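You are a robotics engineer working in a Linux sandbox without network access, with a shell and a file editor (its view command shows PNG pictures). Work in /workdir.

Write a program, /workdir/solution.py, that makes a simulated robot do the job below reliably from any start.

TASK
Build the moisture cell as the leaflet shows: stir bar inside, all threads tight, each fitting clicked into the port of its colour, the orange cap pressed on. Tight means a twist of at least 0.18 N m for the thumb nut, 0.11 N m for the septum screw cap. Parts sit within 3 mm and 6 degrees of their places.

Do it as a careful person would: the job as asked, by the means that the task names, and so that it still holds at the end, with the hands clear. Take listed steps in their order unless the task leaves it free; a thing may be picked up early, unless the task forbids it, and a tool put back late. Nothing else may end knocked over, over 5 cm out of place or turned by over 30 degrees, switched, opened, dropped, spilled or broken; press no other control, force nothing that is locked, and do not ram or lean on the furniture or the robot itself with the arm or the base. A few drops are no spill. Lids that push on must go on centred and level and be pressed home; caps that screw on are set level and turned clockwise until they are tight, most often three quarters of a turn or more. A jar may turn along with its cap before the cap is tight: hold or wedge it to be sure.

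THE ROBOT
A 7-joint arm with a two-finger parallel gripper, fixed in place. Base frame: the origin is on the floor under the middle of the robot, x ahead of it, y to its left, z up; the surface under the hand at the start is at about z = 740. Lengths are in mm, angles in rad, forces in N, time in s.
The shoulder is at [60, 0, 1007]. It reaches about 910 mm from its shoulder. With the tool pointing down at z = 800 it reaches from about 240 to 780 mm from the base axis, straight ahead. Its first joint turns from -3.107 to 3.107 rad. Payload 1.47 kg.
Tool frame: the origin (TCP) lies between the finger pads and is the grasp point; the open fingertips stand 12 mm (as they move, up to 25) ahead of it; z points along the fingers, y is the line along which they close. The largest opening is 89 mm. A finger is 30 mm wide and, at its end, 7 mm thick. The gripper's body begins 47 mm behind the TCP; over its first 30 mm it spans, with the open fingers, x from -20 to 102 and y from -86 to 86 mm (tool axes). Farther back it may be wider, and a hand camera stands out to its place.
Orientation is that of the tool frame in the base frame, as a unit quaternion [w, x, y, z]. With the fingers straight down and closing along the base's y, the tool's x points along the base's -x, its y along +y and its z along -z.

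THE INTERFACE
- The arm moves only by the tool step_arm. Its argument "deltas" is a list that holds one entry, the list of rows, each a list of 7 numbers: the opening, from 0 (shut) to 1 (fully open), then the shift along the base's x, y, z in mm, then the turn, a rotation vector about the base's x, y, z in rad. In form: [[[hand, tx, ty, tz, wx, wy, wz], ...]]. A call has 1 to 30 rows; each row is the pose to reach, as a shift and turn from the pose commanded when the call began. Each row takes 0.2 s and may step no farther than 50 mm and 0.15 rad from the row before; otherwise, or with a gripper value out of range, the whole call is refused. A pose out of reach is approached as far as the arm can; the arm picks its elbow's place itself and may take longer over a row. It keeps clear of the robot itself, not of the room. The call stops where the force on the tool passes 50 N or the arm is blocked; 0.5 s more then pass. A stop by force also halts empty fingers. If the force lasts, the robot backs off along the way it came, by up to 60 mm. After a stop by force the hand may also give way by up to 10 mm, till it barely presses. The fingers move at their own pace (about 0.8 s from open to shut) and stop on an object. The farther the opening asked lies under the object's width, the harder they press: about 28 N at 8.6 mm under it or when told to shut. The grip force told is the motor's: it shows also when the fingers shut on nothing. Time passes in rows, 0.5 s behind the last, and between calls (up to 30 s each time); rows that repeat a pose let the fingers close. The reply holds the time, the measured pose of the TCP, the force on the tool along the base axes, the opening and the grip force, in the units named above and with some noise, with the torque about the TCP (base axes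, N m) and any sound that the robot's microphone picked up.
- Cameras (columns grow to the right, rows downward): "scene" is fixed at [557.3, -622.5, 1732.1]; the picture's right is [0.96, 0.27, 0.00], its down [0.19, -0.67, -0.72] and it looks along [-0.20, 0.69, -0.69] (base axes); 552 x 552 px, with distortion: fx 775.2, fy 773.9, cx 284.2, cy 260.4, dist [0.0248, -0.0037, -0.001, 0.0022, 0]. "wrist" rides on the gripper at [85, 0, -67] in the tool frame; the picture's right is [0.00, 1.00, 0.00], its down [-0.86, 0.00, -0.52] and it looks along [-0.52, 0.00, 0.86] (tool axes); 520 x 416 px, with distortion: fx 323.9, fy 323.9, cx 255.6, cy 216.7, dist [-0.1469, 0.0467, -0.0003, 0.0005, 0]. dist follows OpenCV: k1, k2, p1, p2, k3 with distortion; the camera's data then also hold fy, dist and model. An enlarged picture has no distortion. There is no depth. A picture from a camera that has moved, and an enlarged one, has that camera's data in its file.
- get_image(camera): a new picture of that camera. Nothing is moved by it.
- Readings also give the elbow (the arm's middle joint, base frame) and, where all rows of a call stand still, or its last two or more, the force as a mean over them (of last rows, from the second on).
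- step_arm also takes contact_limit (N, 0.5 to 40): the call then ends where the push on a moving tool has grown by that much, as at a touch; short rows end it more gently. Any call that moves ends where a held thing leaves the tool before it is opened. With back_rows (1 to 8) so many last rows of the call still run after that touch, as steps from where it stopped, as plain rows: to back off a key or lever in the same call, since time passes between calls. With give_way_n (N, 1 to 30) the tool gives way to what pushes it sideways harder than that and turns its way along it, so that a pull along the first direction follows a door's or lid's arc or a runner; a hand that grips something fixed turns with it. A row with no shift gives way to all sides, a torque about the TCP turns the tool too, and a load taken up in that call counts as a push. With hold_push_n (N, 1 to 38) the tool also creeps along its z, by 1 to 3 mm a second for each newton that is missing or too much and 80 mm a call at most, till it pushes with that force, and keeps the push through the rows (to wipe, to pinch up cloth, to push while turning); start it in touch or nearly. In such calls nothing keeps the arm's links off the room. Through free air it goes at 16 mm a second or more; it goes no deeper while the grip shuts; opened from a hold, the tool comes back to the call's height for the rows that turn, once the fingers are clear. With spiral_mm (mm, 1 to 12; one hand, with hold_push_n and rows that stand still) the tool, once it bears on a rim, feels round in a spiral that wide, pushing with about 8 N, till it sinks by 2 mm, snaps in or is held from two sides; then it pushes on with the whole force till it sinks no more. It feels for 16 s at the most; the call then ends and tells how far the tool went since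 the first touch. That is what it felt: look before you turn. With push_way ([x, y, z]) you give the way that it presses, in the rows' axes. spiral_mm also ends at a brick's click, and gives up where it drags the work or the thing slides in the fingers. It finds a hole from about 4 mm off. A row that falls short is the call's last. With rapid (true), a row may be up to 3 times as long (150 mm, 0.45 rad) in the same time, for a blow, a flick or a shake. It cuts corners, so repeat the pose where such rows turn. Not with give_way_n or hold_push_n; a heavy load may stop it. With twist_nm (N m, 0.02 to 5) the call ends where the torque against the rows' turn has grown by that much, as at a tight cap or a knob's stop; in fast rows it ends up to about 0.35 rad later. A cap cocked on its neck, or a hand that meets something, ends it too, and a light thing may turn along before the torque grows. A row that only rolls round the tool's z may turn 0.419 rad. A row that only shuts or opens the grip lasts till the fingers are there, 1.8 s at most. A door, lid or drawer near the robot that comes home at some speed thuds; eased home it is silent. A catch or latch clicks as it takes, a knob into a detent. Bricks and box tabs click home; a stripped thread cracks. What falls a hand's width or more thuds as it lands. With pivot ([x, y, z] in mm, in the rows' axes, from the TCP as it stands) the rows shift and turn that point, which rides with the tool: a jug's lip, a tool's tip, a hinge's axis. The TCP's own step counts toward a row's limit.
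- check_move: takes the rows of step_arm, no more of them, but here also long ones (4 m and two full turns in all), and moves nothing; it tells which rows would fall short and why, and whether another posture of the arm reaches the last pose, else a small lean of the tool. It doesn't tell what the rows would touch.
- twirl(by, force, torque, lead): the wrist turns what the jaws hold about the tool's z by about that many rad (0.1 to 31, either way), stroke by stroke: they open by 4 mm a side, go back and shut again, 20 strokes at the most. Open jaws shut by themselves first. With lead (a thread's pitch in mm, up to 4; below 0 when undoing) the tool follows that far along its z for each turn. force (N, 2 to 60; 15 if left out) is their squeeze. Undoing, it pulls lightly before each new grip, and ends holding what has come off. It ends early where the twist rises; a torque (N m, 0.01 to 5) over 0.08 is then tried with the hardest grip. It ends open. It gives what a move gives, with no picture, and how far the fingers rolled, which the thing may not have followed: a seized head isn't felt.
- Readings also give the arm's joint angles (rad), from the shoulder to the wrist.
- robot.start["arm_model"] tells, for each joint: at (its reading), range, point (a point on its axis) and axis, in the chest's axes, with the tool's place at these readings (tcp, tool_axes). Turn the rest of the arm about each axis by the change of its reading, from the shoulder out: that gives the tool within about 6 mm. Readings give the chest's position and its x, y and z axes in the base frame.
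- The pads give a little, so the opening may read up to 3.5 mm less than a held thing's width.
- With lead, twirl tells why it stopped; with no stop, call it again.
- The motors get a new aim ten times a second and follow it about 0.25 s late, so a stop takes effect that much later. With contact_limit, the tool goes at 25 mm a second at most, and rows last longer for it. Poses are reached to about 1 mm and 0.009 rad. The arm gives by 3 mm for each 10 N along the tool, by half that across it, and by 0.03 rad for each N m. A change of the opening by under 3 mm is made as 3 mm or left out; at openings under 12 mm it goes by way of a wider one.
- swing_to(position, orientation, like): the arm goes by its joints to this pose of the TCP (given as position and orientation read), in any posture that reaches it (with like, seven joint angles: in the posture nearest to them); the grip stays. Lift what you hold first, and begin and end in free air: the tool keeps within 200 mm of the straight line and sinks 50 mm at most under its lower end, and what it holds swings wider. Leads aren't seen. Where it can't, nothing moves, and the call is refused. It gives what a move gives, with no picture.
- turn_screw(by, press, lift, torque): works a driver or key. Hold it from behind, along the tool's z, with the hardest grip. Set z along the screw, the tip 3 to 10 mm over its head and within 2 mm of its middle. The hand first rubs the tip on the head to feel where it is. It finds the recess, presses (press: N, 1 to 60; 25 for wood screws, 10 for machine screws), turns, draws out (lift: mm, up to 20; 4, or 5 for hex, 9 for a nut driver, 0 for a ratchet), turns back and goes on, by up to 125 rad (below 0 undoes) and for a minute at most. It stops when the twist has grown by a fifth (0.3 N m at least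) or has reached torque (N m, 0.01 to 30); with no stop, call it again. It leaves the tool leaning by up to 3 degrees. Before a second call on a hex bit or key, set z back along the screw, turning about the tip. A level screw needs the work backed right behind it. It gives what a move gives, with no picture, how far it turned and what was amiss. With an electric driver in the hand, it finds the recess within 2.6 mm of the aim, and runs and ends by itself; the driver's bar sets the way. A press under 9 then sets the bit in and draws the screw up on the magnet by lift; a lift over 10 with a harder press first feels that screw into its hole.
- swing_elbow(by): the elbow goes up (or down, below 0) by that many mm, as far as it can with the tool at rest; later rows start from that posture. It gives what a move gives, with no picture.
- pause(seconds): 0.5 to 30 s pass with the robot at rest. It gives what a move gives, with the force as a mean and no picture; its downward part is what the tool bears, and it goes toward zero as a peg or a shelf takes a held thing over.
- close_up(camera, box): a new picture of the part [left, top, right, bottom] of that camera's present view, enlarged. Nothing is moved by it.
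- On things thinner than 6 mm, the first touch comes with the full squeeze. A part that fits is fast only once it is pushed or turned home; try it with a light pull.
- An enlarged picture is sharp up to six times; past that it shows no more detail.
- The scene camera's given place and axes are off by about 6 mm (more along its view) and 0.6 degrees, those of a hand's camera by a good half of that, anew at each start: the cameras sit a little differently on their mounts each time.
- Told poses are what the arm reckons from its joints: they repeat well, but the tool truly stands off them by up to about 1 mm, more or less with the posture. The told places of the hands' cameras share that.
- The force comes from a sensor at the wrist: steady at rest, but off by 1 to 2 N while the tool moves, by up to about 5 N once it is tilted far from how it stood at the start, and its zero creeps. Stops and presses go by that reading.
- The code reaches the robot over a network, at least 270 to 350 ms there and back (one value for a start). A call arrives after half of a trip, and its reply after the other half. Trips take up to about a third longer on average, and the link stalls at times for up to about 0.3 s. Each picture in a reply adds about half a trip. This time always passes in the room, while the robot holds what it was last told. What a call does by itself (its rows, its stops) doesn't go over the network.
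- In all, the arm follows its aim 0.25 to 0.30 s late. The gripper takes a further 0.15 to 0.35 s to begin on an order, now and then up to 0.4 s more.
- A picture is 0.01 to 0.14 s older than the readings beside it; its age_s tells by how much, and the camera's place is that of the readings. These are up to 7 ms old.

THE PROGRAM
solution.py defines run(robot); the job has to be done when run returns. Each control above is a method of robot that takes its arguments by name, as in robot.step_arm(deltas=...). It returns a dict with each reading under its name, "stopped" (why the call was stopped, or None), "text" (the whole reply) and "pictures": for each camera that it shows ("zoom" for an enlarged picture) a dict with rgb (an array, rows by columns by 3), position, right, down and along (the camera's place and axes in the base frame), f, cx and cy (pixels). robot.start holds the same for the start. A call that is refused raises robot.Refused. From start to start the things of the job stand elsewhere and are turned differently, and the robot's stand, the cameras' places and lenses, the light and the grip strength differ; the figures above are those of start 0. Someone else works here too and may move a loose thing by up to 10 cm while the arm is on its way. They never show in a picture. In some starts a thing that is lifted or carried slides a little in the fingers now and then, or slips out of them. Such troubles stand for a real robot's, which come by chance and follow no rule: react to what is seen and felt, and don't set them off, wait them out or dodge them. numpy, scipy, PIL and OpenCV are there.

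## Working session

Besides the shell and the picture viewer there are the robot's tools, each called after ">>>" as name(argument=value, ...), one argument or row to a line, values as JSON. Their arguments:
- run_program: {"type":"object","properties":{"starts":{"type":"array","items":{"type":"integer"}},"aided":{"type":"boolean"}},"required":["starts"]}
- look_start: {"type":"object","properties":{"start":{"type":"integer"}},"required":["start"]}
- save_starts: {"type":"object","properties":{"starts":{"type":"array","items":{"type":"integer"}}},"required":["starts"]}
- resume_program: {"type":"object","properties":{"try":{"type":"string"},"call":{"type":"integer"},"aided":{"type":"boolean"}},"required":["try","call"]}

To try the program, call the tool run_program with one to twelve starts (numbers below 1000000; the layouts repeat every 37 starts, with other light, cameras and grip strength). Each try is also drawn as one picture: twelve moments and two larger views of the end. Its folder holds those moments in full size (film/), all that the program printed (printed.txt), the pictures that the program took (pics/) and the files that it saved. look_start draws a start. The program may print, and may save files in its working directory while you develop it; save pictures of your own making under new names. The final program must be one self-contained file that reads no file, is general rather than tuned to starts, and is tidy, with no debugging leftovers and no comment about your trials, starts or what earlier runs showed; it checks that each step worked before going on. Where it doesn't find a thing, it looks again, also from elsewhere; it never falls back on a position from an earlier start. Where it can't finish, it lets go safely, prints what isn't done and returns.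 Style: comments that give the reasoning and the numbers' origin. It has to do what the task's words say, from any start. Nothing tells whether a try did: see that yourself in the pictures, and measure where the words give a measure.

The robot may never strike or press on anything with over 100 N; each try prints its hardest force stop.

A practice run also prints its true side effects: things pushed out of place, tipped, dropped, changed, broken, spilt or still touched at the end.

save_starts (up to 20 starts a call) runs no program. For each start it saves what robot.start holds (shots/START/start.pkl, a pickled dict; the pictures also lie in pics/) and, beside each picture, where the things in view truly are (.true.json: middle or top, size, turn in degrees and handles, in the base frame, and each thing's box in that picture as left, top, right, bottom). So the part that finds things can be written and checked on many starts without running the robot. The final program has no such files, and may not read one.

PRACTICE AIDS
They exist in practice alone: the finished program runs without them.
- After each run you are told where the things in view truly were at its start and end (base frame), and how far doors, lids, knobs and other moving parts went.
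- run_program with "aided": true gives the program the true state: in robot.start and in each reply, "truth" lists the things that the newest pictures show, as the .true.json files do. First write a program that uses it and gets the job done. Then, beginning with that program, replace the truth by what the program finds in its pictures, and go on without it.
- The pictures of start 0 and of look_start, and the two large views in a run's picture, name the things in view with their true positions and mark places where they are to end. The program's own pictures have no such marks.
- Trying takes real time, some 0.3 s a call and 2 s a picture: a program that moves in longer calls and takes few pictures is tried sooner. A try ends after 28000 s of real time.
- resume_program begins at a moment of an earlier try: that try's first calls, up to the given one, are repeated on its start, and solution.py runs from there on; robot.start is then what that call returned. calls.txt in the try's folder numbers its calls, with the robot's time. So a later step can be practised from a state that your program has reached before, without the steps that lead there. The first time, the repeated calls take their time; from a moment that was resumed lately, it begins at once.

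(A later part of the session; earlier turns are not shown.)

```bash
cd /workdir; cat src/50_bench.py src/60_finding.py
```

```text
# ---------------------------------------------------------------- the bench and moving over it

BENCH_LEVEL = 740.0


@functools.cache
def husk(kind):
    """Points on the outside of a part, for keeping it clear of other things while it is carried."""
    return np.vstack([solid.edges(np.array([1e4, 0, 0]), 6)[0] for solid in kind.solids])


class Bench:
    """What is known to stand where."""

    def __init__(self, shoulder):
        self.level = BENCH_LEVEL
        self.base, self.leaflet = Thing(BASE), Thing(LEAFLET)
        self.stands = [Thing(kind) for kind in STANDS]
        self.parts = [Thing(kind) for kind in PARTS]
        self.column = Thing(Kind('robot', [Lathe([(-400, 100), (80, 100)])]), Pose(shoulder))

    def things(self):
        every = [self.base, self.leaflet, self.column, *self.stands, *self.parts]
        return [thing for thing in every if thing.pose is not None]

    def part(self, kind):
        return next(thing for thing in self.parts if thing.kind is kind)

    def gaps(self, points, need, skip=(), enough=40.0):
        """The gaps between balls (centres, radii) and all things but those to skip, up to `enough`."""
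        need = np.broadcast_to(need, points.shape[:-1]).ravel()
        cloud = points.reshape(-1, 3)
        gaps = np.full(len(cloud), float(enough))
        for thing in self.things():
            if thing in skip:
                continue
            reach = norm(thing.kind.hull.half) + need.max() + enough
            k = np.flatnonzero(np.abs(cloud[:, 0] - thing.middle[0]) < reach)
            k = k[np.abs(cloud[k, 1] - thing.middle[1]) < reach]
            if len(k):
                own = thing.pose.local(cloud[k])
                near = thing.kind.hull.distance(own) - need[k] < gaps[k]
                k, own = k[near], own[near]
            for solid in thing.kind.solids if len(k) else ():
                gaps[k] = np.minimum(gaps[k], solid.distance(own) - need[k])
        return gaps.reshape(points.shape[:-1])

    def room(self, points, need, skip=()):
        return float(self.gaps(points, need, skip).min())

    def shapes(self, skip=()):
        return [(thing.kind.solids, thing.pose) for thing in self.things() if thing not in skip]

    def screens(self, eye, point, radius, skip=()):
        """The things that may hide a ball from the eye."""
        line, need = np.linspace(point, eye, 40), np.linspace(radius, 0, 40) + 5
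        return [(thing.kind.solids, thing.pose) for thing in self.things() if thing not in skip
                and (thing.kind.hull.distance(thing.pose.local(line)) < need).any()]

    def resting(self, kind, rest, point, yaw):
        """The pose of a thing that rests on the bench with its middle over a point."""
        R = turn(UP * yaw) @ turn(EY * {'lying': math.pi / 2, 'inverted': math.pi}.get(rest, 0))
        height = {'lying': kind.radius, 'racked': RACK_TOP + kind.middle[2] - kind.grip[1] if kind.grip else 0}
        return Pose([*point[:2], self.level + height.get(rest, kind.middle[2])] - R @ kind.middle, R)


class Pilot:
    """Takes the hand, and what it carries, from place to place without touching anything."""

    def __init__(self, arm, bench):
        self.arm, self.bench, self.linkage = arm, bench, arm.linkage
        self.carried, self.seat = None, None  # the thing in the hand, and its pose in tool axes

    def gap(self, tool, q=None):
        """The least gap between the arm, with its load, and the bench or anything on it."""
        points, need = hand_points(round(self.arm.width))
        if self.carried:
            load = self.seat(husk(self.carried.kind))
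            points, need = np.vstack([points, load]), np.concatenate([need, np.zeros(len(load))])
        points = tool(points)
        gap = min(self.bench.room(points, need, (self.carried,)), np.min(points[:, 2] - need) - self.bench.level)
        return gap if q is None else min(gap, self.limb_gap(q))

    def limb_gap(self, q):
        points, need = self.linkage.limbs(q)
        return min(self.bench.room(points, need, (self.carried, self.bench.column)),
                   np.min(points[:, 2] - need) - self.bench.level)

    def clear_way(self, a, b, margin):
        """Whether the straight way between two postures keeps a margin (mm) all along."""
        # No point of the hand moves by more than these many mm for each radian of a joint.
        length = np.abs(b - a) @ [800, 800, 500, 600, 250, 280, 130]
        return all(self.gap(self.linkage.pose(q), q) >= margin
                   for q in np.linspace(a, b, math.ceil(length / 45) + 2))

    def raised(self, q, lift):
        """The posture with the tool lifted, and drawn in if it is far out; None if there is none."""
        tool = self.linkage.pose(q)
        inward = unit((self.linkage.shoulder - tool.p) * [1, 1, 0])
        postures, awkward = self.linkage.inverse([tool.shifted(UP * lift + inward * pull) for pull in (0, 50, 110)], q)
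        return next((posture for posture, cost in zip(postures, awkward) if cost < np.inf), None)

    def headroom(self, tool, margin):
        """How far the tool has to rise to have a margin all round."""
        return next((lift for lift in range(0, 200, 15) if self.gap(tool.shifted(UP * lift)) >= margin), 0)

    def travel(self, goal, posture=None):
        """Rises straight up till it is clear, swings over, and sinks straight down to the goal."""
        arm = self.arm
        if posture is None:
            (posture,), (awkward,) = self.linkage.inverse([goal])
            if awkward == np.inf:
                raise Trouble('a pose is out of reach')
        lift = self.headroom(arm.pose, 24)
        if lift and arm.shift(UP * lift):
            raise Trouble('the hand met something on its way up')
        drop = self.headroom(goal, 24)
        start, end = arm.posture, self.raised(posture, drop) if drop else posture
        for a, b in itertools.pairwise(self.route(start, posture if end is None else end)):
            # Short swings stay near the way that was checked.
            count = math.ceil(np.max(np.abs(b - a) / [0.9, 0.8, 1.0, 1.0, 1.5, 1.2, 3.2]))
            for q in np.linspace(a, b, count + 1)[1:]:
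                if arm.swing(q):
                    raise Trouble('the arm was stopped on its way')
        if norm(goal.p - arm.pose.p) > 2 and arm.move(goal):
            raise Trouble('the hand met something on its way down')

    def route(self, start, end):
        """Postures from start to end between which the arm can swing freely."""
        margin = min(20, *(self.gap(self.linkage.pose(q), q) - 3 for q in (start, end)))
        lifts = (0, 70, 140, 240)
        lifted = functools.cache(lambda k, lift: self.raised((start, end)[k], lift))
        for first, last in sorted(itertools.product(lifts, lifts), key=sum):
            stops = [start] + [lifted(k, lift) for k, lift in enumerate((first, last)) if lift] + [end]
            if all(q is not None for q in stops) and all(
                    self.clear_way(a, b, margin) for a, b in itertools.pairwise(stops)):
                return stops
        raise Trouble('no clear way was found')

    def go_to_any(self, poses):
        """Goes to the easiest of some tool poses, the earlier ones preferred; tells if one was reached."""
        postures, awkward = self.linkage.inverse(poses)
        for k in np.argsort(awkward + 0.4 * np.arange(len(poses))):
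            if awkward[k] < 5 and self.gap(poses[k], postures[k]) > 15:
                with contextlib.suppress(Trouble):
                    self.travel(poses[k], postures[k])
                    return True
        return False


# ---------------------------------------------------------------- finding things

LEVEL_MOVES = freedoms([EX, EY], [UP])


def peaks(image, size):
    """The pixels where spots about `size` across stand out from their surroundings, clearest first."""
    spots = cv2.GaussianBlur(image, (0, 0), size / 2.8) - 0.8 * cv2.GaussianBlur(image, (0, 0), size)
    rows, columns = np.nonzero((spots >= cv2.dilate(spots, np.ones((int(size * 0.7) | 1,) * 2))) & (spots > 0.015))
    return [np.array([columns[k], rows[k]], float) for k in np.argsort(-spots[rows, columns])[:60]]


def yaws_of(kind, rest):
    """Turns to try, so close that the ends of the thing are never over 3 mm off."""
    period, arm = (2 * math.pi, kind.height / 2) if rest == 'lying' else (kind.period, kind.radius)
    return np.linspace(0, period, max(1, math.ceil(period * arm / 6)), endpoint=False)


def calibrate(views, base):
    """The hand camera's true place on its mount, and the base's pose, from views of its ring and studs."""
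    mount_moves, base_moves = freedoms(np.eye(3), np.eye(3) / 10), freedoms(np.eye(3), [UP])
    apparent = []
    for view in views:
        view.camera = view.told
        # The told camera is off by up to 12 mm, so each view first finds the base for itself.
        guesses = [base.shifted(view.camera.axis * depth) for depth in (-8, 0, 8)]
        pose, _ = search(view, BASE_MARKS, None, guesses, 25, 0.8)
        apparent.append(fit([view], BASE_MARKS, pose, base_moves, (3, 2, 1, 0.6))[0])

    def unpack(x):
        return nudged(Pose(), mount_moves, x[:6], np.zeros(3)), nudged(base, base_moves, x[6:], base.p)

    x = np.zeros(10)
    for reach, softness in ((0.8, 30), (1.5, 0.6), (1.0, 0.6), (0.6, 0.6), (0.4, 0.6)):
        pairs = [match_edges(view, BASE_MARKS, pose, reach) for view, pose in zip(views, apparent)]

        def misfit(y):
            mount, pose = unpack(y)
            return np.concatenate([((view.project(pose(points), view.told * mount) - found) * normals).sum(1)
                                   / view.scale(base.p) for view, (points, found, normals, _) in zip(views, pairs)])

        weights = np.concatenate([pair[3] for pair in pairs])
        for soft in (softness, 0.6):
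            x = solve(misfit, x, weights, soft, np.full(10, 0.01))
        mount, pose = unpack(x)
        apparent = [pose] * len(views)
        for view in views:
            view.camera = view.told * mount
    return mount, pose, float(np.average(np.abs(misfit(x)) < 0.6, weights=weights + 0.1))


class Finder:
    """Finds things in wide pictures of the bench."""

    def __init__(self, bench):
        self.bench = bench
        self.area = None  # the outline of the bench top
        self.mistakes = []  # (kind, point) where a close look did not bear a find out

    def find_base(self, view):
        """The base shows as a blue ring, 68 mm across; the turn comes from its block and studs."""
        best, best_score, level = None, 0.3, self.bench.level
        blobs, count = ndimage.label(ndimage.binary_dilation(view.shade('blue') > 0.3))
        for rows, columns in ndimage.find_objects(blobs):
            point = view.at_height([(columns.start + columns.stop) / 2, (rows.start + rows.stop) / 2], level + 40)
            if 50 < (columns.stop - columns.start) / view.scale(point) < 100:
                poses = [upright([*point[:2], level], yaw) for yaw in np.radians(np.arange(0, 360, 5))]
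                pose, score = search(view, BASE.solids, None, poses, 8)
                if score > best_score:
                    best, best_score = fit([view], BASE.solids, pose, LEVEL_MOVES, (5, 3, 2))[0], score
        return best

    def find_leaflet(self, views):
        """The leaflet stands behind the base and faces it."""
        base = self.bench.base.pose
        view = min(views, key=lambda view: norm((view.eye - base.p)[:2]))
        pose = base * upright([0, 200, 0]) * LEAFLET_LEAN
        for radius, span in ((130, 0.5), (45, 0.15), (12, 0.04)):
            poses = [pose.turned(turn(UP * yaw), pose.p) for yaw in np.linspace(-span, span, 25)]
            pose, _ = search(view, LEAFLET_FACE, None, poses, radius, radius / 25)
        self.bench.leaflet.pose = fit(views, LEAFLET_FACE, pose, LEVEL_MOVES, (4, 2))[0] * LEAFLET_LEAN.inverse()

    def find_area(self, views):
        """Outlines the bench: the patches of plain ground that reach up to the base."""
        base = self.bench.base.pose
        cells = base(np.moveaxis(np.mgrid[-700:700:4, -400:400:4, 0:1], 0, -1)[:, :, 0])
        votes = np.zeros(cells.shape[:2])
        for view in views:
            pixels = view.project(cells)
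            u, v = np.moveaxis(np.clip(np.round(pixels), 0, view.size - 1).astype(int), -1, 0)
            _, saturation, brightness = np.moveaxis(view.hsv(1)[v, u], -1, 0)
            open_view = view.shows(pixels) & ~view.covered(view.fingers + self.bench.shapes(), 6)[v, u]
            votes += open_view * np.where((saturation < 0.1) & (np.abs(brightness - 1) < 0.22), 1, -1)
        patches, _ = ndimage.label(ndimage.binary_opening(votes > 0, iterations=3))
        beside_base = patches[np.linalg.norm(cells - base.p, axis=-1) < 220]
        top = np.isin(patches, beside_base[beside_base > 0])
        self.area = cv2.boxPoints(cv2.minAreaRect(cells[top][:, :2].astype(np.float32)))

    def inside(self, point):
        """How far (mm) a point lies inside the bench's edge."""
        return cv2.pointPolygonTest(self.area, tuple(map(float, point[:2])), True)

    def seeds(self, views, kind):
        """Places worth trying, as (view, point): unexplained spots of the kind's colour and size."""
        size = 2 * min(kind.hull.half[:2])
        z = self.bench.level + min(kind.height, 3 * size)
        found = []
        for view in views:
            image = np.maximum(view.slopes(1).max(0) - 0.15, 0)
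            if kind.skin:
                image = image * cv2.dilate(view.shade(kind.skin[0][0]), np.ones((3, 3)))
            image = image * ~view.covered(view.fingers + self.bench.shapes(self.holders(kind)), 2.5)
            scale = view.scale(view.at_height(view.centre, z))
            points = [view.at_height(pixel, z) for pixel in peaks(image, min(size, 16 if kind is LID else 99) * scale)]
            found += [(view, point) for point in points if self.inside(point) > 0][:6 if kind.period else 12]
        return found

    def holders(self, kind):
        """The things that may take up the same place: the rack and what stands in it."""
        rack = self.bench.stands[0]
        if kind is rack.kind:
            return [part for part in self.bench.parts if 'racked' in part.kind.rests]
        return [rack] if 'racked' in kind.rests else []

    def find(self, thing, views, rests):
        """Looks for a thing in some views, and sets its pose if it is there."""
        kind, size = thing.kind, norm(thing.kind.hull.half)

        def screen(point):
            for view in views:
                view.screens = self.bench.screens(view.eye, point, size)

        rough = []
        for view, point in self.seeds(views, kind):
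            screen(point)
            poses = [self.bench.resting(kind, rest, point, self.bench.base.pose.yaw + yaw)
                     for rest in rests for yaw in yaws_of(kind, rest)]
            rough.append(search(view, kind.solids, kind.skin, poses, 6 + 0.55 * size, size / 30))
        best, best_score = None, 0.0
        for pose, _ in sorted(rough, key=lambda found: -found[1])[:6]:
            screen(pose(kind.middle))
            pose, _ = fit(views, kind.solids, pose, LEVEL_MOVES, (3, 2, 1.5))
            score = evidence(views, kind.solids, kind.skin, pose)
            if score > best_score and self.plausible(kind, pose):
                best, best_score = pose, score
        # Clear glass, and parts that stand half hidden in the rack, show fewer of their edges.
        thing.pose = best if best_score > (0.25 if kind is GLASS or 'racked' in rests else 0.35) else None
        note('find', kind.name, best_score)

    def plausible(self, kind, pose):
        """Whether a thing could be there: on the bench, in no other thing, and not shown wrong before."""
        middle, skip = pose(kind.middle), self.holders(kind)
        return (self.inside(middle) > -12 and self.bench.room(pose(husk(kind)), 0, skip) > -2.5
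                and self.bench.room(middle[None], 0, skip) > 2.5
                and not any(other is kind and norm(point - middle) < 12 for other, point in self.mistakes))
```

```bash
cd /workdir; cat src/70_grasps.py src/80_eyes.py
```

```text
# ---------------------------------------------------------------- choosing a grasp

SPINS = np.arange(24) * math.pi / 12
RING_WALL = 40.7  # a flat pad bridges 3 mm of the ring's inside, so the jaws' middle lies on this radius


def lies(pose):
    return abs(pose.axis[2]) < 0.7


def spun(kind, pose):
    """Poses that can't be told from this one; a lying part's have their y level, for the jaws to close along."""
    if kind.period:
        return [pose]
    if not lies(pose):
        return [pose * upright((0, 0, 0), spin) for spin in SPINS]
    level = unit(np.cross(UP, pose.axis))
    poses = [Pose(pose.p, np.column_stack([np.cross(y, pose.axis), y, pose.axis])) for y in (level, -level)]
    return poses + [p * Pose(2 * kind.middle, turn(EY * math.pi)) for p in poses if kind in (BAR, SIEVE)]


class Hold:
    """A way to take a part: the tool's pose in the part's frame, and the width between the pads."""

    def __init__(self, tool, width, cost):
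        self.tool, self.width, self.cost = tool, width, cost

    @property
    def coaxial(self):
        return self.tool.axis[2] < -0.999 and norm(self.tool.p[:2]) < 0.5


def pinches(kind, ends):
    """Holds across a part's axis that suit the poses at both ends of a move, the best first.

    Each is given by the tool's tilt against that axis and by the place of the fingertips' middle."""
    width, low, high = kind.grip
    stretch = np.outer(np.arange(low + 0.5, high), UP)
    tips = np.array([(side, 0, h) for side in range(-15, 16) for h in np.arange(low - 12, high + 12)], float)
    holds = []
    for tilt in np.arange(-16, 16) * math.pi / 16:
        R = tool_down((0, 0, 0), 0, tilt).R
        fits, cost = np.ones(len(tips), bool), 0.0
        for pose in ends:
            down = EX * np.sign(tilt) if lies(pose) else -UP * np.sign(pose.axis[2])
            # The lower corner of the fingertips stays 1.2 mm off the bench, or off what the part goes into.
            floor = kind.radius if lies(pose) else -low if down[2] < 0 else kind.height
            lean = angle_between(R[:, 2], down) if down.any() else math.pi
            fits &= (tips @ down + 14 * abs(R[:, 0] @ down) <= floor - 1.2) & (lean < (1.2 if pose is ends[0] else 1.6))
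            cost += 0.8 * lean ** 2 + 0.5 * (lean > 0.1)
        across, _, ahead = np.moveaxis((stretch - tips[fits, None]) @ R, -1, 0)
        # The pads' flat is 26 wide and 36 long; the longer their line of touch, the surer the hold.
        touch = (np.abs(across) < 13) & (ahead < 0) & (ahead > -36)
        length = np.maximum(touch.sum(1), 0.1)
        cost = cost + 14 / length + 0.07 * np.abs((across * touch).sum(1) / length) + 0.01 * (ahead < -25).sum(1)
        taken = set()
        for tip, price in sorted(zip(tips[fits][length >= 4], cost[length >= 4]), key=lambda pair: pair[1]):
            cell = round(tip[0] / 5), (tip[2] - low) // 5
            if cell not in taken:
                taken.add(cell)
                holds.append(Hold(Pose(tip - R[:, 2] * tips_ahead(width), R), width, price))
    if kind is RING:
        holds = [Hold(hold.tool.shifted(EY * y), width, hold.cost) for hold in holds for y in (RING_WALL, -RING_WALL)
                 if abs(hold.tool(UP * tips_ahead(width))[0]) < 9]
    if kind is LID:
        holds = [Hold(upright((0, 0, 0), spin) * hold.tool, width, hold.cost) for hold in holds for spin in SPINS]
    return sorted(holds, key=lambda hold: hold.cost)


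def end_holds(kind):
    """Holds on the two ends of a part that lies where the fingers don't fit beside it."""
    width, holds = 2 * kind.hull.half[2], []
    for way, lean, side, rise in itertools.product((1, -1), (0, 0.25, -0.25), (0, 5, -5, 10, -10), (1.2, 4.2)):
        R = np.column_stack([way * EY, way * UP, EX]) @ turn(EY * lean)
        tip = np.array([kind.radius - rise - 14 * abs(math.sin(lean)), side, kind.middle[2]])
        depth = (tip - kind.middle) @ R[:, 2]
        if width < FULL_OPEN - 10 and depth > 2.5:
            holds.append(Hold(Pose(tip - R[:, 2] * tips_ahead(width), R), width, 2 + 0.08 * abs(side) + 8 / depth))
    return holds


class Approach:
    """The hand at one end of a move: the part's pose as it is spun for that, the posture and the opening."""

    def __init__(self, pose=None, posture=None, opening=0.0, cost=math.inf):
        self.pose, self.posture, self.opening, self.cost = pose, posture, opening, cost


class Site:
    """One end of a move: a part's pose, the things that the hand may come near there, and the gaps
    beside each pad that are tried, the widest first."""

    def __init__(self, pilot, kind, pose, skip, spares):
        self.pilot, self.pose, self.poses, self.skip, self.spares = pilot, pose, spun(kind, pose), skip, spares
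        self.reached = {}
        self.caution = 1.0  # the share of its usual margins that the hand keeps

    def postures(self, hold):
        """Postures and their awkwardness for each spin; holds with one tilt differ too little to matter."""
        key = hold.tool.R.round(2).tobytes(), round(hold.tool.p[1] / 30)
        if key not in self.reached:
            self.reached[key] = self.pilot.linkage.inverse([pose * hold.tool for pose in self.poses])
        return self.reached[key]

    def tightness(self, tools, opening):
        """The price of coming straight down to each tool pose: infinite where the hand would touch."""
        bench, (points, need) = self.pilot.bench, hand_points(round(opening))
        points, need = np.array([tool(points) for tool in tools]), need * self.caution
        gap = np.where((points[..., 2] - need).min(1) > bench.level - 0.5, 5.0, -1.0)
        for lift in (0, 4, 20, 45):
            free = gap > 0
            if free.any():
                found = bench.gaps(points[free] + UP * lift, need, self.skip, 5).min(1)
                # What lies just under the fingertips does no harm, so only a touch counts at the very end.
                gap[free] = np.minimum(gap[free], found if lift else np.where(found > 0, 5, -1))
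        return np.where(gap > 0, 0.12 * (5 - gap) ** 2, np.inf)

    def approach(self, hold, budget=12.0):
        """The cheapest approach with a hold; its cost is infinite if none is within the budget."""
        tools, (postures, awkward) = [pose * hold.tool for pose in self.poses], self.postures(hold)
        best = Approach()
        for spare in self.spares:
            opening, costs = min(hold.width + 2 * spare, FULL_OPEN), awkward + 0.2 * (self.spares[0] - spare)
            worth = np.flatnonzero(costs < min(budget, best.cost - 0.1))
            if len(worth):
                costs[worth] += self.tightness([tools[k] for k in worth], opening)
            for k in sorted(worth[costs[worth] < min(budget, best.cost)], key=costs.__getitem__):
                (posture,), (exact,) = self.pilot.linkage.inverse([tools[k]], postures[k])
                if exact < awkward[k] + 1.5 and self.pilot.limb_gap(posture) > 0:
                    best = Approach(self.poses[k], posture, opening, costs[k])
                    break
        return best


def source(pilot, thing):
    return Site(pilot, thing.kind, thing.pose, (thing,), (7, 5, 3.5))


def destination(pilot, thing, goal, hosts=()):
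    return Site(pilot, thing.kind, goal, (thing, *hosts), (5, 3.2))


def best_hold(holds, start, end, budget=12.0):
    """The cheapest of some holds that works at both sites, with the approach at the first; or None."""
    best = None
    for hold in holds:
        if hold.cost > budget:
            break
        if hold.cost + start.postures(hold)[1].min() + end.postures(hold)[1].min() < budget:
            cost = hold.cost + end.approach(hold, budget - hold.cost).cost
            taking = start.approach(hold, budget - cost) if cost < budget else Approach()
            if taking.pose:
                best, budget = (hold, taking), cost + taking.cost - 0.25  # only a clear gain is worth more search
    return best


def holds_for(kind, pose, goal):
    """The holds with which a part may be built in: threads are turned about the tool's axis, and the soft ring
    keeps its shape only between upright pads."""
    holds = pinches(kind, (pose, goal))
    if kind in (NUT, SCREW_CAP):
        return [hold for hold in holds if hold.coaxial]
    return [hold for hold in holds if kind is not RING or hold.tool.axis[2] < -0.999]


def free_spots(pilot, finder, thing):
    """Points on the bench in easy reach that have much room round them, the best first."""
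    bench, shoulder = pilot.bench, pilot.linkage.shoulder * [1, 1, 0]
    points = np.array([shoulder + heading(a) * r + UP * (bench.level + 10)
                       for r in range(380, 661, 20) for a in np.arange(0, 2 * math.pi, 20 / r)])
    points = points[[finder.inside(point) > thing.kind.radius + 50 for point in points]]
    room = bench.gaps(points, 0, (thing,), 130)
    merit = room - 0.05 * np.linalg.norm(points - thing.middle, axis=1) - 0.1 * np.abs(
        np.linalg.norm((points - shoulder)[:, :2], axis=1) - 500)
    spots = []
    for k in np.argsort(-merit):
        if room[k] > norm(thing.kind.hull.half[:2]) + 25 and all(norm(points[k] - spot) > 110 for spot in spots):
            spots.append(points[k])
    return spots[:4]


def ways_out(pilot, thing, rest, caution):
    """Holds, each with its approach, by which a part can be lifted and put down to rest so; the best first."""
    kind, start = thing.kind, source(pilot, thing)
    start.caution = caution
    holds = pinches(kind, (thing.pose, pilot.bench.resting(kind, rest, (0, 0), 0)))
    if rest == 'lying' and lies(thing.pose):
        holds += end_holds(kind)
    ways, budget = [], 14.0
    for hold in sorted(holds, key=lambda hold: hold.cost):
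        taking = start.approach(hold, budget - hold.cost) if hold.cost < budget else Approach()
        if taking.pose:
            ways.append((hold, taking))
            budget = min(budget, hold.cost + taking.cost + 1.5)
    return sorted(ways, key=lambda way: way[0].cost + way[1].cost)


def parking_rests(thing):
    """How a part may be put down. One that is upside down has to be laid on its side first."""
    if not lies(thing.pose):
        return ('upright',) if thing.pose.axis[2] > 0 else ('lying',)
    return ('upright', 'lying') if thing.kind in (NUT, SCREW_CAP) else ('lying',)


def parking(pilot, finder, thing):
    """A pose on the open bench from which a part is easy to take, with the hold and the approach that bring
    it there; or None."""
    for caution, rest in itertools.product((1.0, 0.4), parking_rests(thing)):
        ways = ways_out(pilot, thing, rest, caution)[:8]
        for spot in free_spots(pilot, finder, thing) if ways else ():
            # A lying part is easiest to stand up when its lower end points away from the robot.
            inward = bearing(pilot.linkage.shoulder - spot)
            for yaw in inward + np.array([0, 0.7, -0.7, 1.4, -1.4]) if rest == 'lying' else [thing.pose.yaw]:
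                pose = pilot.bench.resting(thing.kind, rest, spot, yaw)
                end = destination(pilot, thing, pose)
                for hold, taking in ways:
                    if end.approach(hold, 2.5).pose:
                        return pose, hold, taking
    return None


# ---------------------------------------------------------------- looking

SHIFTS = freedoms(np.eye(3))
LEVEL_SHIFTS = freedoms([EX, EY])


class Eyes:
    """Takes the hand camera round, and keeps the bench's record true."""

    def __init__(self, pilot):
        self.pilot, self.arm, self.bench = pilot, pilot.arm, pilot.bench
        self.finder = Finder(self.bench)
        self.bench_colour = None

    def wide_view(self, point, yaws, distance=450):
        """The bench round a point, with wide open fingers; None if no such view is in reach."""
        self.arm.grip(FULL_OPEN)
        # With a pitch of 0.54 the camera looks straight down.
        poses = [self.arm.viewpoint(point, distance, yaw, pitch) for yaw in yaws for pitch in (0.54, 0.35, 0.7, 0.15)]
        return self.arm.look() if self.pilot.go_to_any(poses) else None

    def wide_views(self, stations, aside=0.0):
        """Views of places given in the base's frame, taken from the nearer end of the row on."""
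        base = self.bench.base.pose
        points = [base([x, y, 0]) for x, y in stations]
        if norm(points[-1] - self.arm.pose.p) < norm(points[0] - self.arm.pose.p):
            points.reverse()
        views = [self.wide_view(point, [base.yaw + math.pi / 2 + aside]) for point in points]
        return [view for view in views if view]

    def first_glances(self):
        yield View(self.arm.robot.start['pictures']['scene'])
        shoulder = self.arm.linkage.shoulder * [1, 1, 0] + UP * self.bench.level
        for way in bearing(self.arm.pose.p - shoulder) + np.array([0, 0.7, -0.7, -1.4, -2.1]):
            if view := self.wide_view(shoulder + heading(way) * 480, [way], 480):
                yield view
                yield View(self.arm.call('get_image', camera='scene')['pictures']['scene'])

    def get_bearings(self):
        """Finds the base and the leaflet, calibrates the hand camera on the base, and finds all else."""
        arm, bench = self.arm, self.bench
        bench.base.pose = next(filter(None, map(self.finder.find_base, self.first_glances())), None)
        if bench.base.pose is None:
            raise Trouble('the base was not found')
        # The fingers hide all but the middle 240 mm of the near side, so the stations are 220 apart.
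        views = self.wide_views([(x, -35) for x in (-330, -110, 110, 330)])
        if len(views) < 2:
            raise Trouble('the bench could not be surveyed')
        base = bench.base.pose
        nearest = min(views, key=lambda view: norm(view.eye - base.p))
        guesses = [base.turned(turn(UP * yaw), base.p) for yaw in (-0.04, 0, 0.04)]
        base = fit([nearest], BASE.solids, search(nearest, BASE.solids, None, guesses, 35)[0], LEVEL_MOVES, (4, 2))[0]
        bench.base.pose = base
        self.finder.find_leaflet(views)
        arm.mount, bench.base.pose, agreement = calibrate(views + self.views_round_base(), base)
        if agreement < 0.5:
            raise Trouble('the hand camera could not be calibrated')
        bench.level = bench.base.pose.p[2] - 0.5  # the base's ring and studs give its height to about this much
        self.finder.find_leaflet(views)
        for view in views:
            view.balance(bench.shapes())
        self.bench_colour = np.median([np.median(view.bench_colour.reshape(-1, 3), axis=0) for view in views], axis=0)
        self.finder.find_area(views)
        things = bench.parts[:10] + bench.stands + bench.parts[10:]
        self.identify(things, views, 1)
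        self.search_bench(things, views)

    def views_round_base(self):
        """Close views of the base's ring and studs from all sides, upright and leaning."""
        arm, base = self.arm, self.bench.base.pose
        marks = base(np.vstack([solid.corners() for solid in BASE_MARKS]))
        outward = bearing(base.p - arm.linkage.shoulder)
        return [arm.look(marks, 15) for aside, pitch in ((-2.4, 0.1), (-1.4, 0.8), (0, 0.1), (1.4, 0.8), (2.4, 0.1))
                if self.pilot.go_to_any([arm.viewpoint(base([0, 10, 75]), distance, outward + aside, pitch)
                                         for distance in (215, 250, 290)])]

    def identify(self, things, views, ways=3):
        """Looks in some views for those of the things that are missing, resting in up to so many ways."""
        for thing in things:
            if thing.pose is None:
                self.finder.find(thing, views, thing.kind.rests[:max(ways, 2 * (thing.kind is SIEVE))])

    def search_bench(self, things, views=()):
        """Goes over the bench from other sides till none of the things is missing."""
        views = list(views)
        for stations, aside in (([(x, -110) for x in (-400, -200, 0, 200, 400)], 0.0),
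                                ([(x, 110) for x in (-330, -110, 110, 330)], 0.5),
                                ([(x, 0) for x in (-420, -210, 0, 210, 420)], -0.7)):
            if all(thing.pose for thing in things):
                return
            fresh = self.wide_views(stations, aside)
            for view in fresh:
                view.balance(self.bench.shapes())
            views = views[-4:] + fresh
            self.identify(things, views)

    def find_again(self, thing):
        """Looks for a thing that isn't where it was: first round that place, then all over the bench."""
        if thing.pose:
            point, thing.pose = thing.middle * [1, 1, 0] + UP * self.bench.level, None
            outward = bearing(point - self.arm.linkage.shoulder)
            if view := self.wide_view(point, outward + np.array([0, 0.8, -0.8]), 380):
                view.balance(self.bench.shapes())
                self.identify([thing], [view])
        self.search_bench([thing])
        if thing.pose is None:
            raise Trouble(f'the {thing.kind.name} was not found')

    def close_up(self, points, border, skip):
        """An enlarged picture of some points, with all things but those to skip as screens."""
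        view = self.arm.look(points, border)
        view.bench_colour = self.bench_colour
        middle = np.mean(points, axis=0)
        view.screens = self.bench.screens(view.eye, middle, np.linalg.norm(points - middle, axis=1).max(), skip)
        return view

    def inspect(self, thing):
        """Measures a loose part from close by; gives its pose, or None if it isn't within 12 mm."""
        kind, pose = thing.kind, thing.pose
        view = self.close_up(pose(husk(kind)), 18, (thing,))
        view.balance(self.bench.shapes())
        turns = lies(pose) or kind.period
        guesses = [pose.turned(turn(UP * yaw), thing.middle) for yaw in (np.linspace(-0.24, 0.24, 9) if turns else [0])]
        pose, _ = search(view, kind.solids, kind.skin, guesses, 12, 0.35)
        pose, share = fit([view], kind.solids, pose, LEVEL_MOVES if turns else LEVEL_SHIFTS)
        score = evidence([view], kind.solids, kind.skin, pose, 0.8)
        note('inspect', kind.name, pose.p - thing.pose.p, share, score, show=(view, kind.solids, pose))
        return pose if score > 0.2 else None

    def sight(self, solids, pose, view, radius=3.0):
        """Where a fixed thing appears in a picture: the arm's own error differs from posture to posture."""
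        found, _ = search(view, solids, None, [pose], radius, 0.3)
        found, share = fit([view], solids, found, SHIFTS, (1.0, 0.6, 0.4, 0.3), (0.01, 0.01, 3))
        note('sight', found.p - pose.p, share, show=(view, solids, found))
        return found, share

    def in_hand(self, view):
        """The carried part's pose in tool axes as a picture shows it, and how well its edges fit.

        The pads keep it in their middle plane, so it can slide and swing in that but hardly otherwise."""
        kind, tool = self.pilot.carried.kind, view.tool
        x, y, z = tool.R.T
        pose, moves = tool * self.pilot.seat, freedoms([x, y, z], [x, y, z])
        firm = 0.3 if kind in (LID, RING) else 20
        fits = []
        for slide, swing in itertools.product((0, 3, 7), (0, 0.1, -0.1)):
            guess = pose.turned(turn(y * swing), tool(UP * 15)).shifted(-UP * slide)
            found, share = fit([view], kind.solids, guess, moves, (2, 1.2, 0.7, 0.4, 0.3), (0.3, 1, 0.3, firm, 0.3, firm))
            fits.append((share - 0.008 * slide - 0.2 * abs(swing), found))
        share, pose = max(fits, key=lambda pair: pair[0])
        note('in hand', (tool.inverse() * pose)(kind.middle) - self.pilot.seat(kind.middle),
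             rotvec_of((tool.inverse() * pose).R @ self.pilot.seat.R.T), share, show=(view, kind.solids, pose))
        return tool.inverse() * pose, share
```

```bash
cd /workdir; cat src/85_hands.py dev/hook.py dev/x1.py dev/x2.py dev/lg.sh dev/build.py dev/ov.py dev/tools.py
```

```text
# ---------------------------------------------------------------- handling

class Hands:
    """Takes parts up, brings them to their places, and presses and screws them home."""

    def __init__(self, eyes):
        self.eyes, self.pilot, self.arm, self.bench = eyes, eyes.pilot, eyes.arm, eyes.bench
        self.hold = None

    @property
    def load(self):
        """The pose of the carried part."""
        return self.arm.pose * self.pilot.seat

    def feel_down(self, distance, limit=4.0, stride=5.0):
        """Sinks till it has gone so far or the push has grown by the limit; gives how much was left to go."""
        end = self.arm.pose.p[2] - distance
        self.arm.shift(-UP * distance, stride=stride, contact_limit=limit)
        return self.arm.pose.p[2] - end

    def take(self, thing, hold, taking):
        """Grasps a part after a close look at it. If it has moved, records that and tells so with False."""
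        arm, pilot = self.arm, self.pilot
        thing.pose = taking.pose
        arm.grip(taking.opening)
        tool = thing.pose * hold.tool
        above = tool.shifted(UP * pilot.headroom(tool, 10))
        lookouts = [above.shifted(-tool.axis * back) for back in (30, 15, 0)]
        postures, awkward = arm.linkage.inverse(lookouts, taking.posture)
        k = next((k for k in (0, 1) if awkward[k] < np.inf and pilot.gap(lookouts[k], postures[k]) > 8), 2)
        pilot.travel(lookouts[k], postures[k])
        pose = self.eyes.inspect(thing)
        if pose is None:
            self.eyes.find_again(thing)
            return False
        moved = np.linalg.norm(pose(husk(thing.kind)) - thing.pose(husk(thing.kind)), axis=1).max()
        thing.pose, tool = pose, pose * hold.tool
        if moved > 4 or (moved > 1.2 and np.isinf(source(pilot, thing).tightness([tool], taking.opening)[0])):
            return False
        self.close_on(thing, hold, tool, above.p[2] - tool.p[2])
        return True

    def close_on(self, thing, hold, tool, height):
        """Comes down from a height to a tool pose, and shuts the fingers on the part there."""
        arm, tip = self.arm, UP * tips_ahead(hold.width)
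        arm.move(tool.shifted(UP * height))
        arm.settle(tool.shifted(UP * height), tip, 0.7)
        left = self.feel_down(arm.pose.p[2] - tool.p[2])
        if left > 2.5:
            raise Trouble(f'the fingers met something on their way to the {thing.kind.name}')
        arm.settle(tool.shifted(UP * max(left, 0)), tip, 0.7)
        arm.grip(max(hold.width - 10, 0) if hold.width > 22 else 0)
        if not -4.5 < arm.width - hold.width < 2:
            arm.grip(hold.width + 10)
            raise Trouble(f'the fingers did not close on the {thing.kind.name}')
        # Shutting has drawn the part into the middle between the pads.
        seat = arm.pose.inverse() * thing.pose
        anchor = hold.tool(tip)
        self.pilot.carried, self.pilot.seat, self.hold = thing, seat.shifted(-EY * seat(anchor)[1]), hold
        thing.pose = None
        self.eyes.in_hand(self.eyes.close_up(self.load(husk(thing.kind)), 8, ()))

    def hover(self, goal, hosts, height):
        """Carries the part to a height over its goal; gives the goal as spun for that, and the approach."""
        pilot, thing = self.pilot, self.pilot.carried
        hold = Hold(pilot.seat.inverse(), self.hold.width, 0)
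        placing = destination(pilot, thing, goal, hosts).approach(self.hold)
        if placing.pose is None:
            raise Trouble(f'there is no room to set the {thing.kind.name} down')
        tool = (placing.pose * hold.tool).shifted(UP * height)
        (posture,), _ = self.arm.linkage.inverse([tool], placing.posture)
        pilot.travel(tool, posture)
        return placing

    def aim(self, goal, height, point=(0, 0, 0)):
        """Brings the carried part exactly over its goal."""
        tool = goal.shifted(UP * height) * self.pilot.seat.inverse()
        self.arm.move(tool, 15)
        self.arm.settle(tool, self.pilot.seat(point), 0.3)

    def let_go(self, opening):
        thing, pose = self.pilot.carried, self.load
        self.arm.grip(opening)
        thing.pose, self.pilot.carried = pose, None
# ---- development hooks
import pickle, time, os, traceback
np.set_printoptions(precision=2, suppress=True, linewidth=220)
LOG=open('log.txt','w',buffering=1)
def log(*a): print(*a,file=LOG)
DEV={'n':0,'pics':0,'truth':None,'t0':time.time()}
_call=Arm.call
def _logged(self, control, **k):
    DEV['n']+=1
    t=time.time()
    try: r=_call(self,control,**k)
    except Trouble as e:
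        DEV['n']-=1; log(DEV['n'],control,'REFUSED',e); raise
    if r.get('truth'): DEV['truth']=r['truth']
    if control in('get_image','close_up'):
        P=dict(list(r['pictures'].values())[0]); P['width']=self.width; P['truth']=r.get('truth'); P['q']=self.reading['joint angles']; P['tcp']=self.reading['position']
        pickle.dump(P,open('p%03d.pkl'%DEV['n'],'wb'))
        log(DEV['n'],control,r.get('position'))
    elif 'position' in r:
        a={x:y for x,y in k.items() if x not in('deltas','position','orientation','like')}
        if 'deltas' in k: a=(len(k['deltas'][0]),np.array(k['deltas'][0][-1]),a)
        extra=[l for l in r['text'].splitlines() if l.split(':')[0] not in ('t','position','orientation','wrist_force','mean force','torque','width','grip_force','joint angles','elbow','chest position','chest axes',"joints allow a turn about the tool's z of")]
        log(DEV['n'],control,a,'t',r['t'],'p',r['position'],'F',r.get('mean force',r['wrist_force']),'T',r['torque'],'w',r['width'],r['grip_force'],*(['q',r['joint angles'],'dq %.2f'%np.abs(np.array(k['like'])-r['joint angles']).max()] if 'like' in k else []),*extra,'%.1fs'%(time.time()-t))
    return r
Arm.call=_logged
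class Proxy:
    def __init__(s,robot,start): s._r=robot; s.start=start
    def __getattr__(s,k): return getattr(s._r,k)
def resumed_arm(robot,folder):
    arm=Arm(Proxy(robot,pickle.load(open('/workdir/runs/%s/start.pkl'%folder,'rb'))))
    if 'position' in robot.start: arm.reading=robot.start
    else: arm.call('pause',seconds=0.5)
    return arm

def note(*a,show=None):
    log('#',*[round(x,2) if isinstance(x,float) else x for x in a])
    if show:
        view,solids,pose=show
        f='o%03d.png'%DEV['n']
        im=cv2.imread(f) if os.path.exists(f) else np.ascontiguousarray(view.rgb[...,::-1].clip(0,255).astype(np.uint8))
        P,T=outline(solids,pose,view.eye,4/view.scale(pose.p)); P=P[view.sees(pose(P))]
        for u in view.project(pose(P)): cv2.circle(im,(int(u[0]*8),int(u[1]*8)),5,(0,255,0),-1,cv2.LINE_AA,3)
        cv2.imwrite(f,im)
NAMES={'cell stir bar':'stir bar','cell lid':'lid','platinum electrode':'electrode','drying tube cap':'orange cap'}
def truth_of(thing,bench):
    T=[t for t in DEV['truth'] or [] if NAMES.get(t['name'],t['name'])==thing.kind.name]
    return [(bench.base.pose.local(t['centre']),t['tilt'],t['yaw']) for t in T]
def save_state(job,tag):
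    b=job.bench; every=[b.base,b.leaflet]+b.stands+b.parts
    pickle.dump(dict(poses=[(t.pose and (t.pose.p,t.pose.R),t.fitted) for t in every],level=b.level,mount=(job.arm.mount.p,job.arm.mount.R),area=job.eyes.finder.area,colour=job.eyes.bench_colour,opening=job.arm.opening,start=DEV['start'],n=DEV['n']),open('state_%s.pkl'%tag,'wb'))
    log('=== STATE',tag,'call',DEV['n'])
def load_state(job,S):
    b=job.bench; every=[b.base,b.leaflet]+b.stands+b.parts
    for t,(p,f) in zip(every,S['poses']): t.pose=p and Pose(*p); t.fitted=f
    b.level=S['level']; job.arm.mount=Pose(*S['mount']); job.eyes.finder.area=S['area']; job.eyes.bench_colour=S['colour']; job.arm.opening=S['opening']; DEV['n']=S['n']
class J: pass
def begin(robot,state=None):
    j=J()
    S=state and pickle.load(open('/workdir/runs/%s.pkl'%state,'rb'))
    DEV['start']=S['start'] if S else robot.start
    j.arm=Arm(Proxy(robot,DEV['start'])); j.bench=Bench(j.arm.linkage.shoulder); j.pilot=Pilot(j.arm,j.bench); j.eyes=Eyes(j.pilot); j.hands=Hands(j.eyes)
    if S:
        load_state(j,S)
        if 'position' in robot.start: j.arm.reading=robot.start
        else: j.arm.call('pause',seconds=0.5)
    return j
def fetch(j,thing,goal,hosts=()):
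    for k in range(4):
        plan=best_hold(holds_for(thing.kind,thing.pose,goal),source(j.pilot,thing),destination(j.pilot,thing,goal,hosts))
        log('plan',thing.kind.name,plan and (plan[0].cost,plan[1].cost,plan[0].tool.axis,plan[0].tool(UP*tips_ahead(plan[0].width))))
        if plan is None:
            pose,hold,taking=parking(j.pilot,j.eyes.finder,thing)
            if j.hands.take(thing,hold,taking):
                pl=j.hands.hover(pose,(),25); j.hands.aim(pl.pose,8); log('park left',j.hands.feel_down(11,4,2.5)); j.hands.let_go(pl.opening); j.arm.shift(UP*30)
        elif j.hands.take(thing,*plan): return
def put(j,thing,goal,host,entry,hosts=(),solids=None,frame=None,over=2):
    H=j.hands; fetch(j,thing,goal,hosts)
    placing=H.hover(goal,hosts,entry+15); goal=placing.pose
    pts=np.vstack([H.load(husk(thing.kind)),goal(husk(thing.kind))])
    view=j.eyes.close_up(pts,15,(host,))
    seat,share=j.eyes.in_hand(view)
    if thing.kind in (LID,RING) and share>0.5: j.pilot.seat=seat
    view.screens.append((thing.kind.solids,H.load))
    found,share=j.eyes.sight(solids or host.kind.solids,host.pose,view)
    log('truth',truth_of(thing,j.bench),j.bench.base.pose.local(H.load(thing.kind.middle)))
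    if share>0.45 and thing.kind is not LID and norm(found.p-host.pose.p)<2.5: goal=goal.shifted((found.p-host.pose.p)*[1,1,0])
    H.aim(goal,entry+3)
    left=H.feel_down(entry+3+over,4,2.5)
    log('left',left-over)
    return placing,goal
def done(j,thing,placing,tag):
    if j.pilot.carried: j.hands.let_go(placing.opening)
    j.arm.shift(UP*50)
    view=j.eyes.close_up(thing.pose(husk(thing.kind)),20,(thing,))
    found,share=j.eyes.sight(thing.kind.solids,thing.pose,view)
    if thing.kind in (GLASS,LID) and share>0.5: thing.pose=Pose([*found.p[:2],j.bench.base.pose.p[2]-0.5+(35 if thing.kind is GLASS else 110)],j.bench.base.pose.R)
    log('truth',truth_of(thing,j.bench),j.bench.base.pose.local(thing.middle))
    j.arm.shift(UP*10); thing.fitted=True; save_state(j,tag)

def probe(j,goal,most=38,step=1.0,n=30):
    out=[]; F0=j.arm.force[2]; j.arm.heard=''
    for k in range(n):
        st=j.arm.shift(-UP*step)
        h=j.hands.load.p[2]-goal.p[2] if j.pilot.carried else j.arm.pose(UP*25)[2]-goal.p[2]
        out.append('%.1f:%.0f'%(h,j.arm.force[2]-F0)+('*' if j.arm.heard else '')); j.arm.heard=''
        if st or j.arm.force[2]-F0>most or h<-14: break
    log('probe',*out)
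    j.arm.shift(UP*0.3*(j.arm.force[2]-F0))
def run(robot):
    j=begin(robot); j.eyes.get_bearings(); j.arm.shift(UP*1); save_state(j,'0')
    b=j.bench; B=b.base.pose.shifted(-0.5*UP)
    g=b.part(GLASS); pl,goal=put(j,g,B*upright([0,0,35]),b.base,10.5,solids=BASE_MARKS); done(j,g,pl,'glass')
    t=b.part(BAR); pl,goal=put(j,t,B*Pose([-12.5,0,35+4+22],turn(EY*math.pi/2)),g,50,(g,),over=0); done(j,t,pl,'bar')
    t.pose=t.pose.shifted(-UP*19)
    t=b.part(RING); pl,goal=put(j,t,upright(g.pose.p+UP*63),g,9,(g,)); done(j,t,pl,'ring')
    lid=b.part(LID); pl,goal=put(j,lid,B*upright([0,0,110]),b.base,19.2,solids=BASE_MARKS); done(j,lid,pl,'lid')
    L=lid.pose
    for k,t in enumerate(x for x in b.parts if x.kind is NUT):
        pl,goal=put(j,t,B*upright(STUDS[k]+UP*120),b.base,9.2,(b.base,),solids=BASE_MARKS)
        for n in range(3):
            r=j.arm.call('twirl',by=20,force=15,torque=0.25,lead=1.0); log('TEXT',r['text'].splitlines()[-3:],r['stopped'],'h',j.hands.load.p[2]-goal.p[2])
            if r['stopped']: break
        j.arm.opening=j.arm.width+0.3; t.pose=goal; j.pilot.carried=None
        done(j,t,pl,'nut%d'%k)
    t=b.part(SEPTUM); pl,goal=put(j,t,L*upright([0,0,20]),lid,8); probe(j,goal,25); done(j,t,pl,'septum')
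    t=b.part(SCREW_CAP); pl,goal=put(j,t,L*upright([0,0,19]),lid,18,(b.part(SEPTUM),))
    for n in range(3):
        r=j.arm.call('twirl',by=12,force=15,torque=0.16,lead=1.5); log('TEXT',r['text'].splitlines()[-3:],r['stopped'],'h',j.hands.load.p[2]-goal.p[2])
        if r['stopped']: break
    j.arm.opening=j.arm.width+0.3; t.pose=goal; j.pilot.carried=None
    done(j,t,pl,'screw')
    t=b.part(TUBE); pl,goal=put(j,t,L*upright(PORTS['orange']+2*UP),lid,16); probe(j,goal,30); done(j,t,pl,'tube')
#!/bin/bash
# lg.sh folder from-pattern to-pattern
sed -n "/$2/,/$3/p" /workdir/runs/$1/log.txt | sed 's/ q \[[^]]*\]//; s/ [0-9.]*s$//; s/step_arm //; s/array//g; s/np.float64//g; s/  */ /g; s/, -\?0\. *,/,0,/g; s/, -\?0\. *,/,0,/g; s/the force on the tool changed by as much as was asked/LIMIT/; s/contact_limit/cl/'
import sys, glob
out=''.join(open(f).read() for f in sorted(glob.glob('/workdir/src/*.py')))
for f in sys.argv[1:]: out+='\n\n'+open('/workdir/dev/'+f+'.py').read()
open('/workdir/solution.py','w').write(out)
print(len(out.splitlines()),'lines')
import sys,glob,cv2,os
from tools import grid
# ov.py folder [first last] | files
fs=[]
for a in sys.argv[1:]:
    d,_,r=a.partition(':'); allf=sorted(glob.glob(f'/workdir/runs/{d}/o*.png'))
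    if r:
        for x in r.split(','):
            lo,_,hi=x.partition('-'); fs+=[f for f in allf if int(lo)<=int(os.path.basename(f)[1:-4])<=int(hi or lo)]
    else: fs+=allf
ims=[]
for f in fs:
    im=cv2.imread(f); im=cv2.resize(im,(480,384),interpolation=cv2.INTER_AREA); cv2.putText(im,f.split('/')[-2][4:]+' '+os.path.basename(f)[1:-4],(4,16),0,0.55,(0,0,255),2); ims.append(im)
grid(ims,min(4,len(ims)),'/workdir/v/a.png')
import pickle, sys, glob, json, os, time
def load_src(g, upto='99'):
    g.setdefault('note',lambda *a,**k:None)
    for f in sorted(glob.glob('/workdir/src/*.py')):
        if os.path.basename(f)[:2]<=upto: exec(compile(open(f).read(),f,'exec'),g)
import numpy as np, cv2
np.set_printoptions(precision=2, suppress=True, linewidth=200)
def pk(f): return pickle.load(open(f,'rb'))
def draw(g, view, things, k=1, spacing=0.8, im=None, col=(0,255,0)):
    if im is None: im=cv2.resize(view.rgb[...,::-1].clip(0,255).astype(np.uint8),None,fx=k,fy=k,interpolation=cv2.INTER_CUBIC)
    for solids,pose in things:
        P,T=g['outline'](solids,pose,view.eye,spacing); P=P[view.sees(pose(P))]
        for u in view.project(pose(P)):
            u=(u+0.5)*k-0.5
            cv2.circle(im,(int(u[0]*8),int(u[1]*8)),6,col,-1,cv2.LINE_AA,3)
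    return im
def grid(ims,cols,out):
    H=max(i.shape[0] for i in ims); W=max(i.shape[1] for i in ims)
    ims=[cv2.copyMakeBorder(i,0,H-i.shape[0],0,W-i.shape[1],0) for i in ims]
    while len(ims)%cols: ims.append(np.zeros_like(ims[0]))
    cv2.imwrite(out,np.vstack([np.hstack(ims[i:i+cols]) for i in range(0,len(ims),cols)]))
def folder(i):
    return f'/workdir/runs/006_start{i}' if i in (2,3) else f'/workdir/runs/009_start{i}'
def pics(d):
    fs=sorted(glob.glob(d+'/p[0-9]*.pkl')); return [pk(f) for f in fs]
def truth(i):
    T=json.load(open(f'/workdir/shots/{i}/pics/000_scene.true.json'))['things']
    return T
NAMES={'glass cell':'GLASS','cell stir bar':'BAR','seal ring':'RING','cell lid':'LID','septum':'SEPTUM','sieve cartridge':'SIEVE','thumb nut':'NUT','septum screw cap':'SCREW_CAP','platinum electrode':'ELECTRODE','dosing tip':'DOSER','drain tube':'DRAIN','port stopper':'STOPPER','drying tube':'TUBE','drying tube cap':'CAP'}

def mkview(g,P,arm):
    v=g['View'](P); v.tool=v.told*arm.camera_in_tool.inverse()
    if 'tcp' in P: v.tool.p=np.array(P['tcp']); v.told=v.tool*arm.camera_in_tool
    v.camera=v.told*arm.mount; v.fingers=[(g['finger_solids'](P['width']),v.tool)]; return v
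def mkarm(g,d):
    class R: start=pk(d+'/start.pkl')
    return g['Arm'](R)

def state(g,d,tag):
    S=pk(f'/workdir/runs/{d}/state_{tag}.pkl')
    class R: start=S['start']
    arm=g['Arm'](R); Pose=g['Pose']; arm.mount=Pose(*S['mount']); b=g['Bench'](arm.linkage.shoulder); b.level=S['level']
    for t,(p,f) in zip([b.base,b.leaflet]+b.stands+b.parts,S['poses']): t.pose=p and Pose(*p); t.fitted=f
    return arm,b,S
def getview(g,d,n,arm,S=None):
    P=pk(f'/workdir/runs/{d}/p{n:03d}.pkl'); v=mkview(g,P,arm); v.truth=P.get('truth')
    if S: v.bench_colour=S['colour']
    return v
def calls(d,pat):
    L=open(f'/workdir/runs/{d}/log.txt').read().splitlines(); out=[]; n=0
    for l in L:
        if l[:1].isdigit(): n=int(l.split()[0])
        if pat in l: out.append(n)
    return out
```

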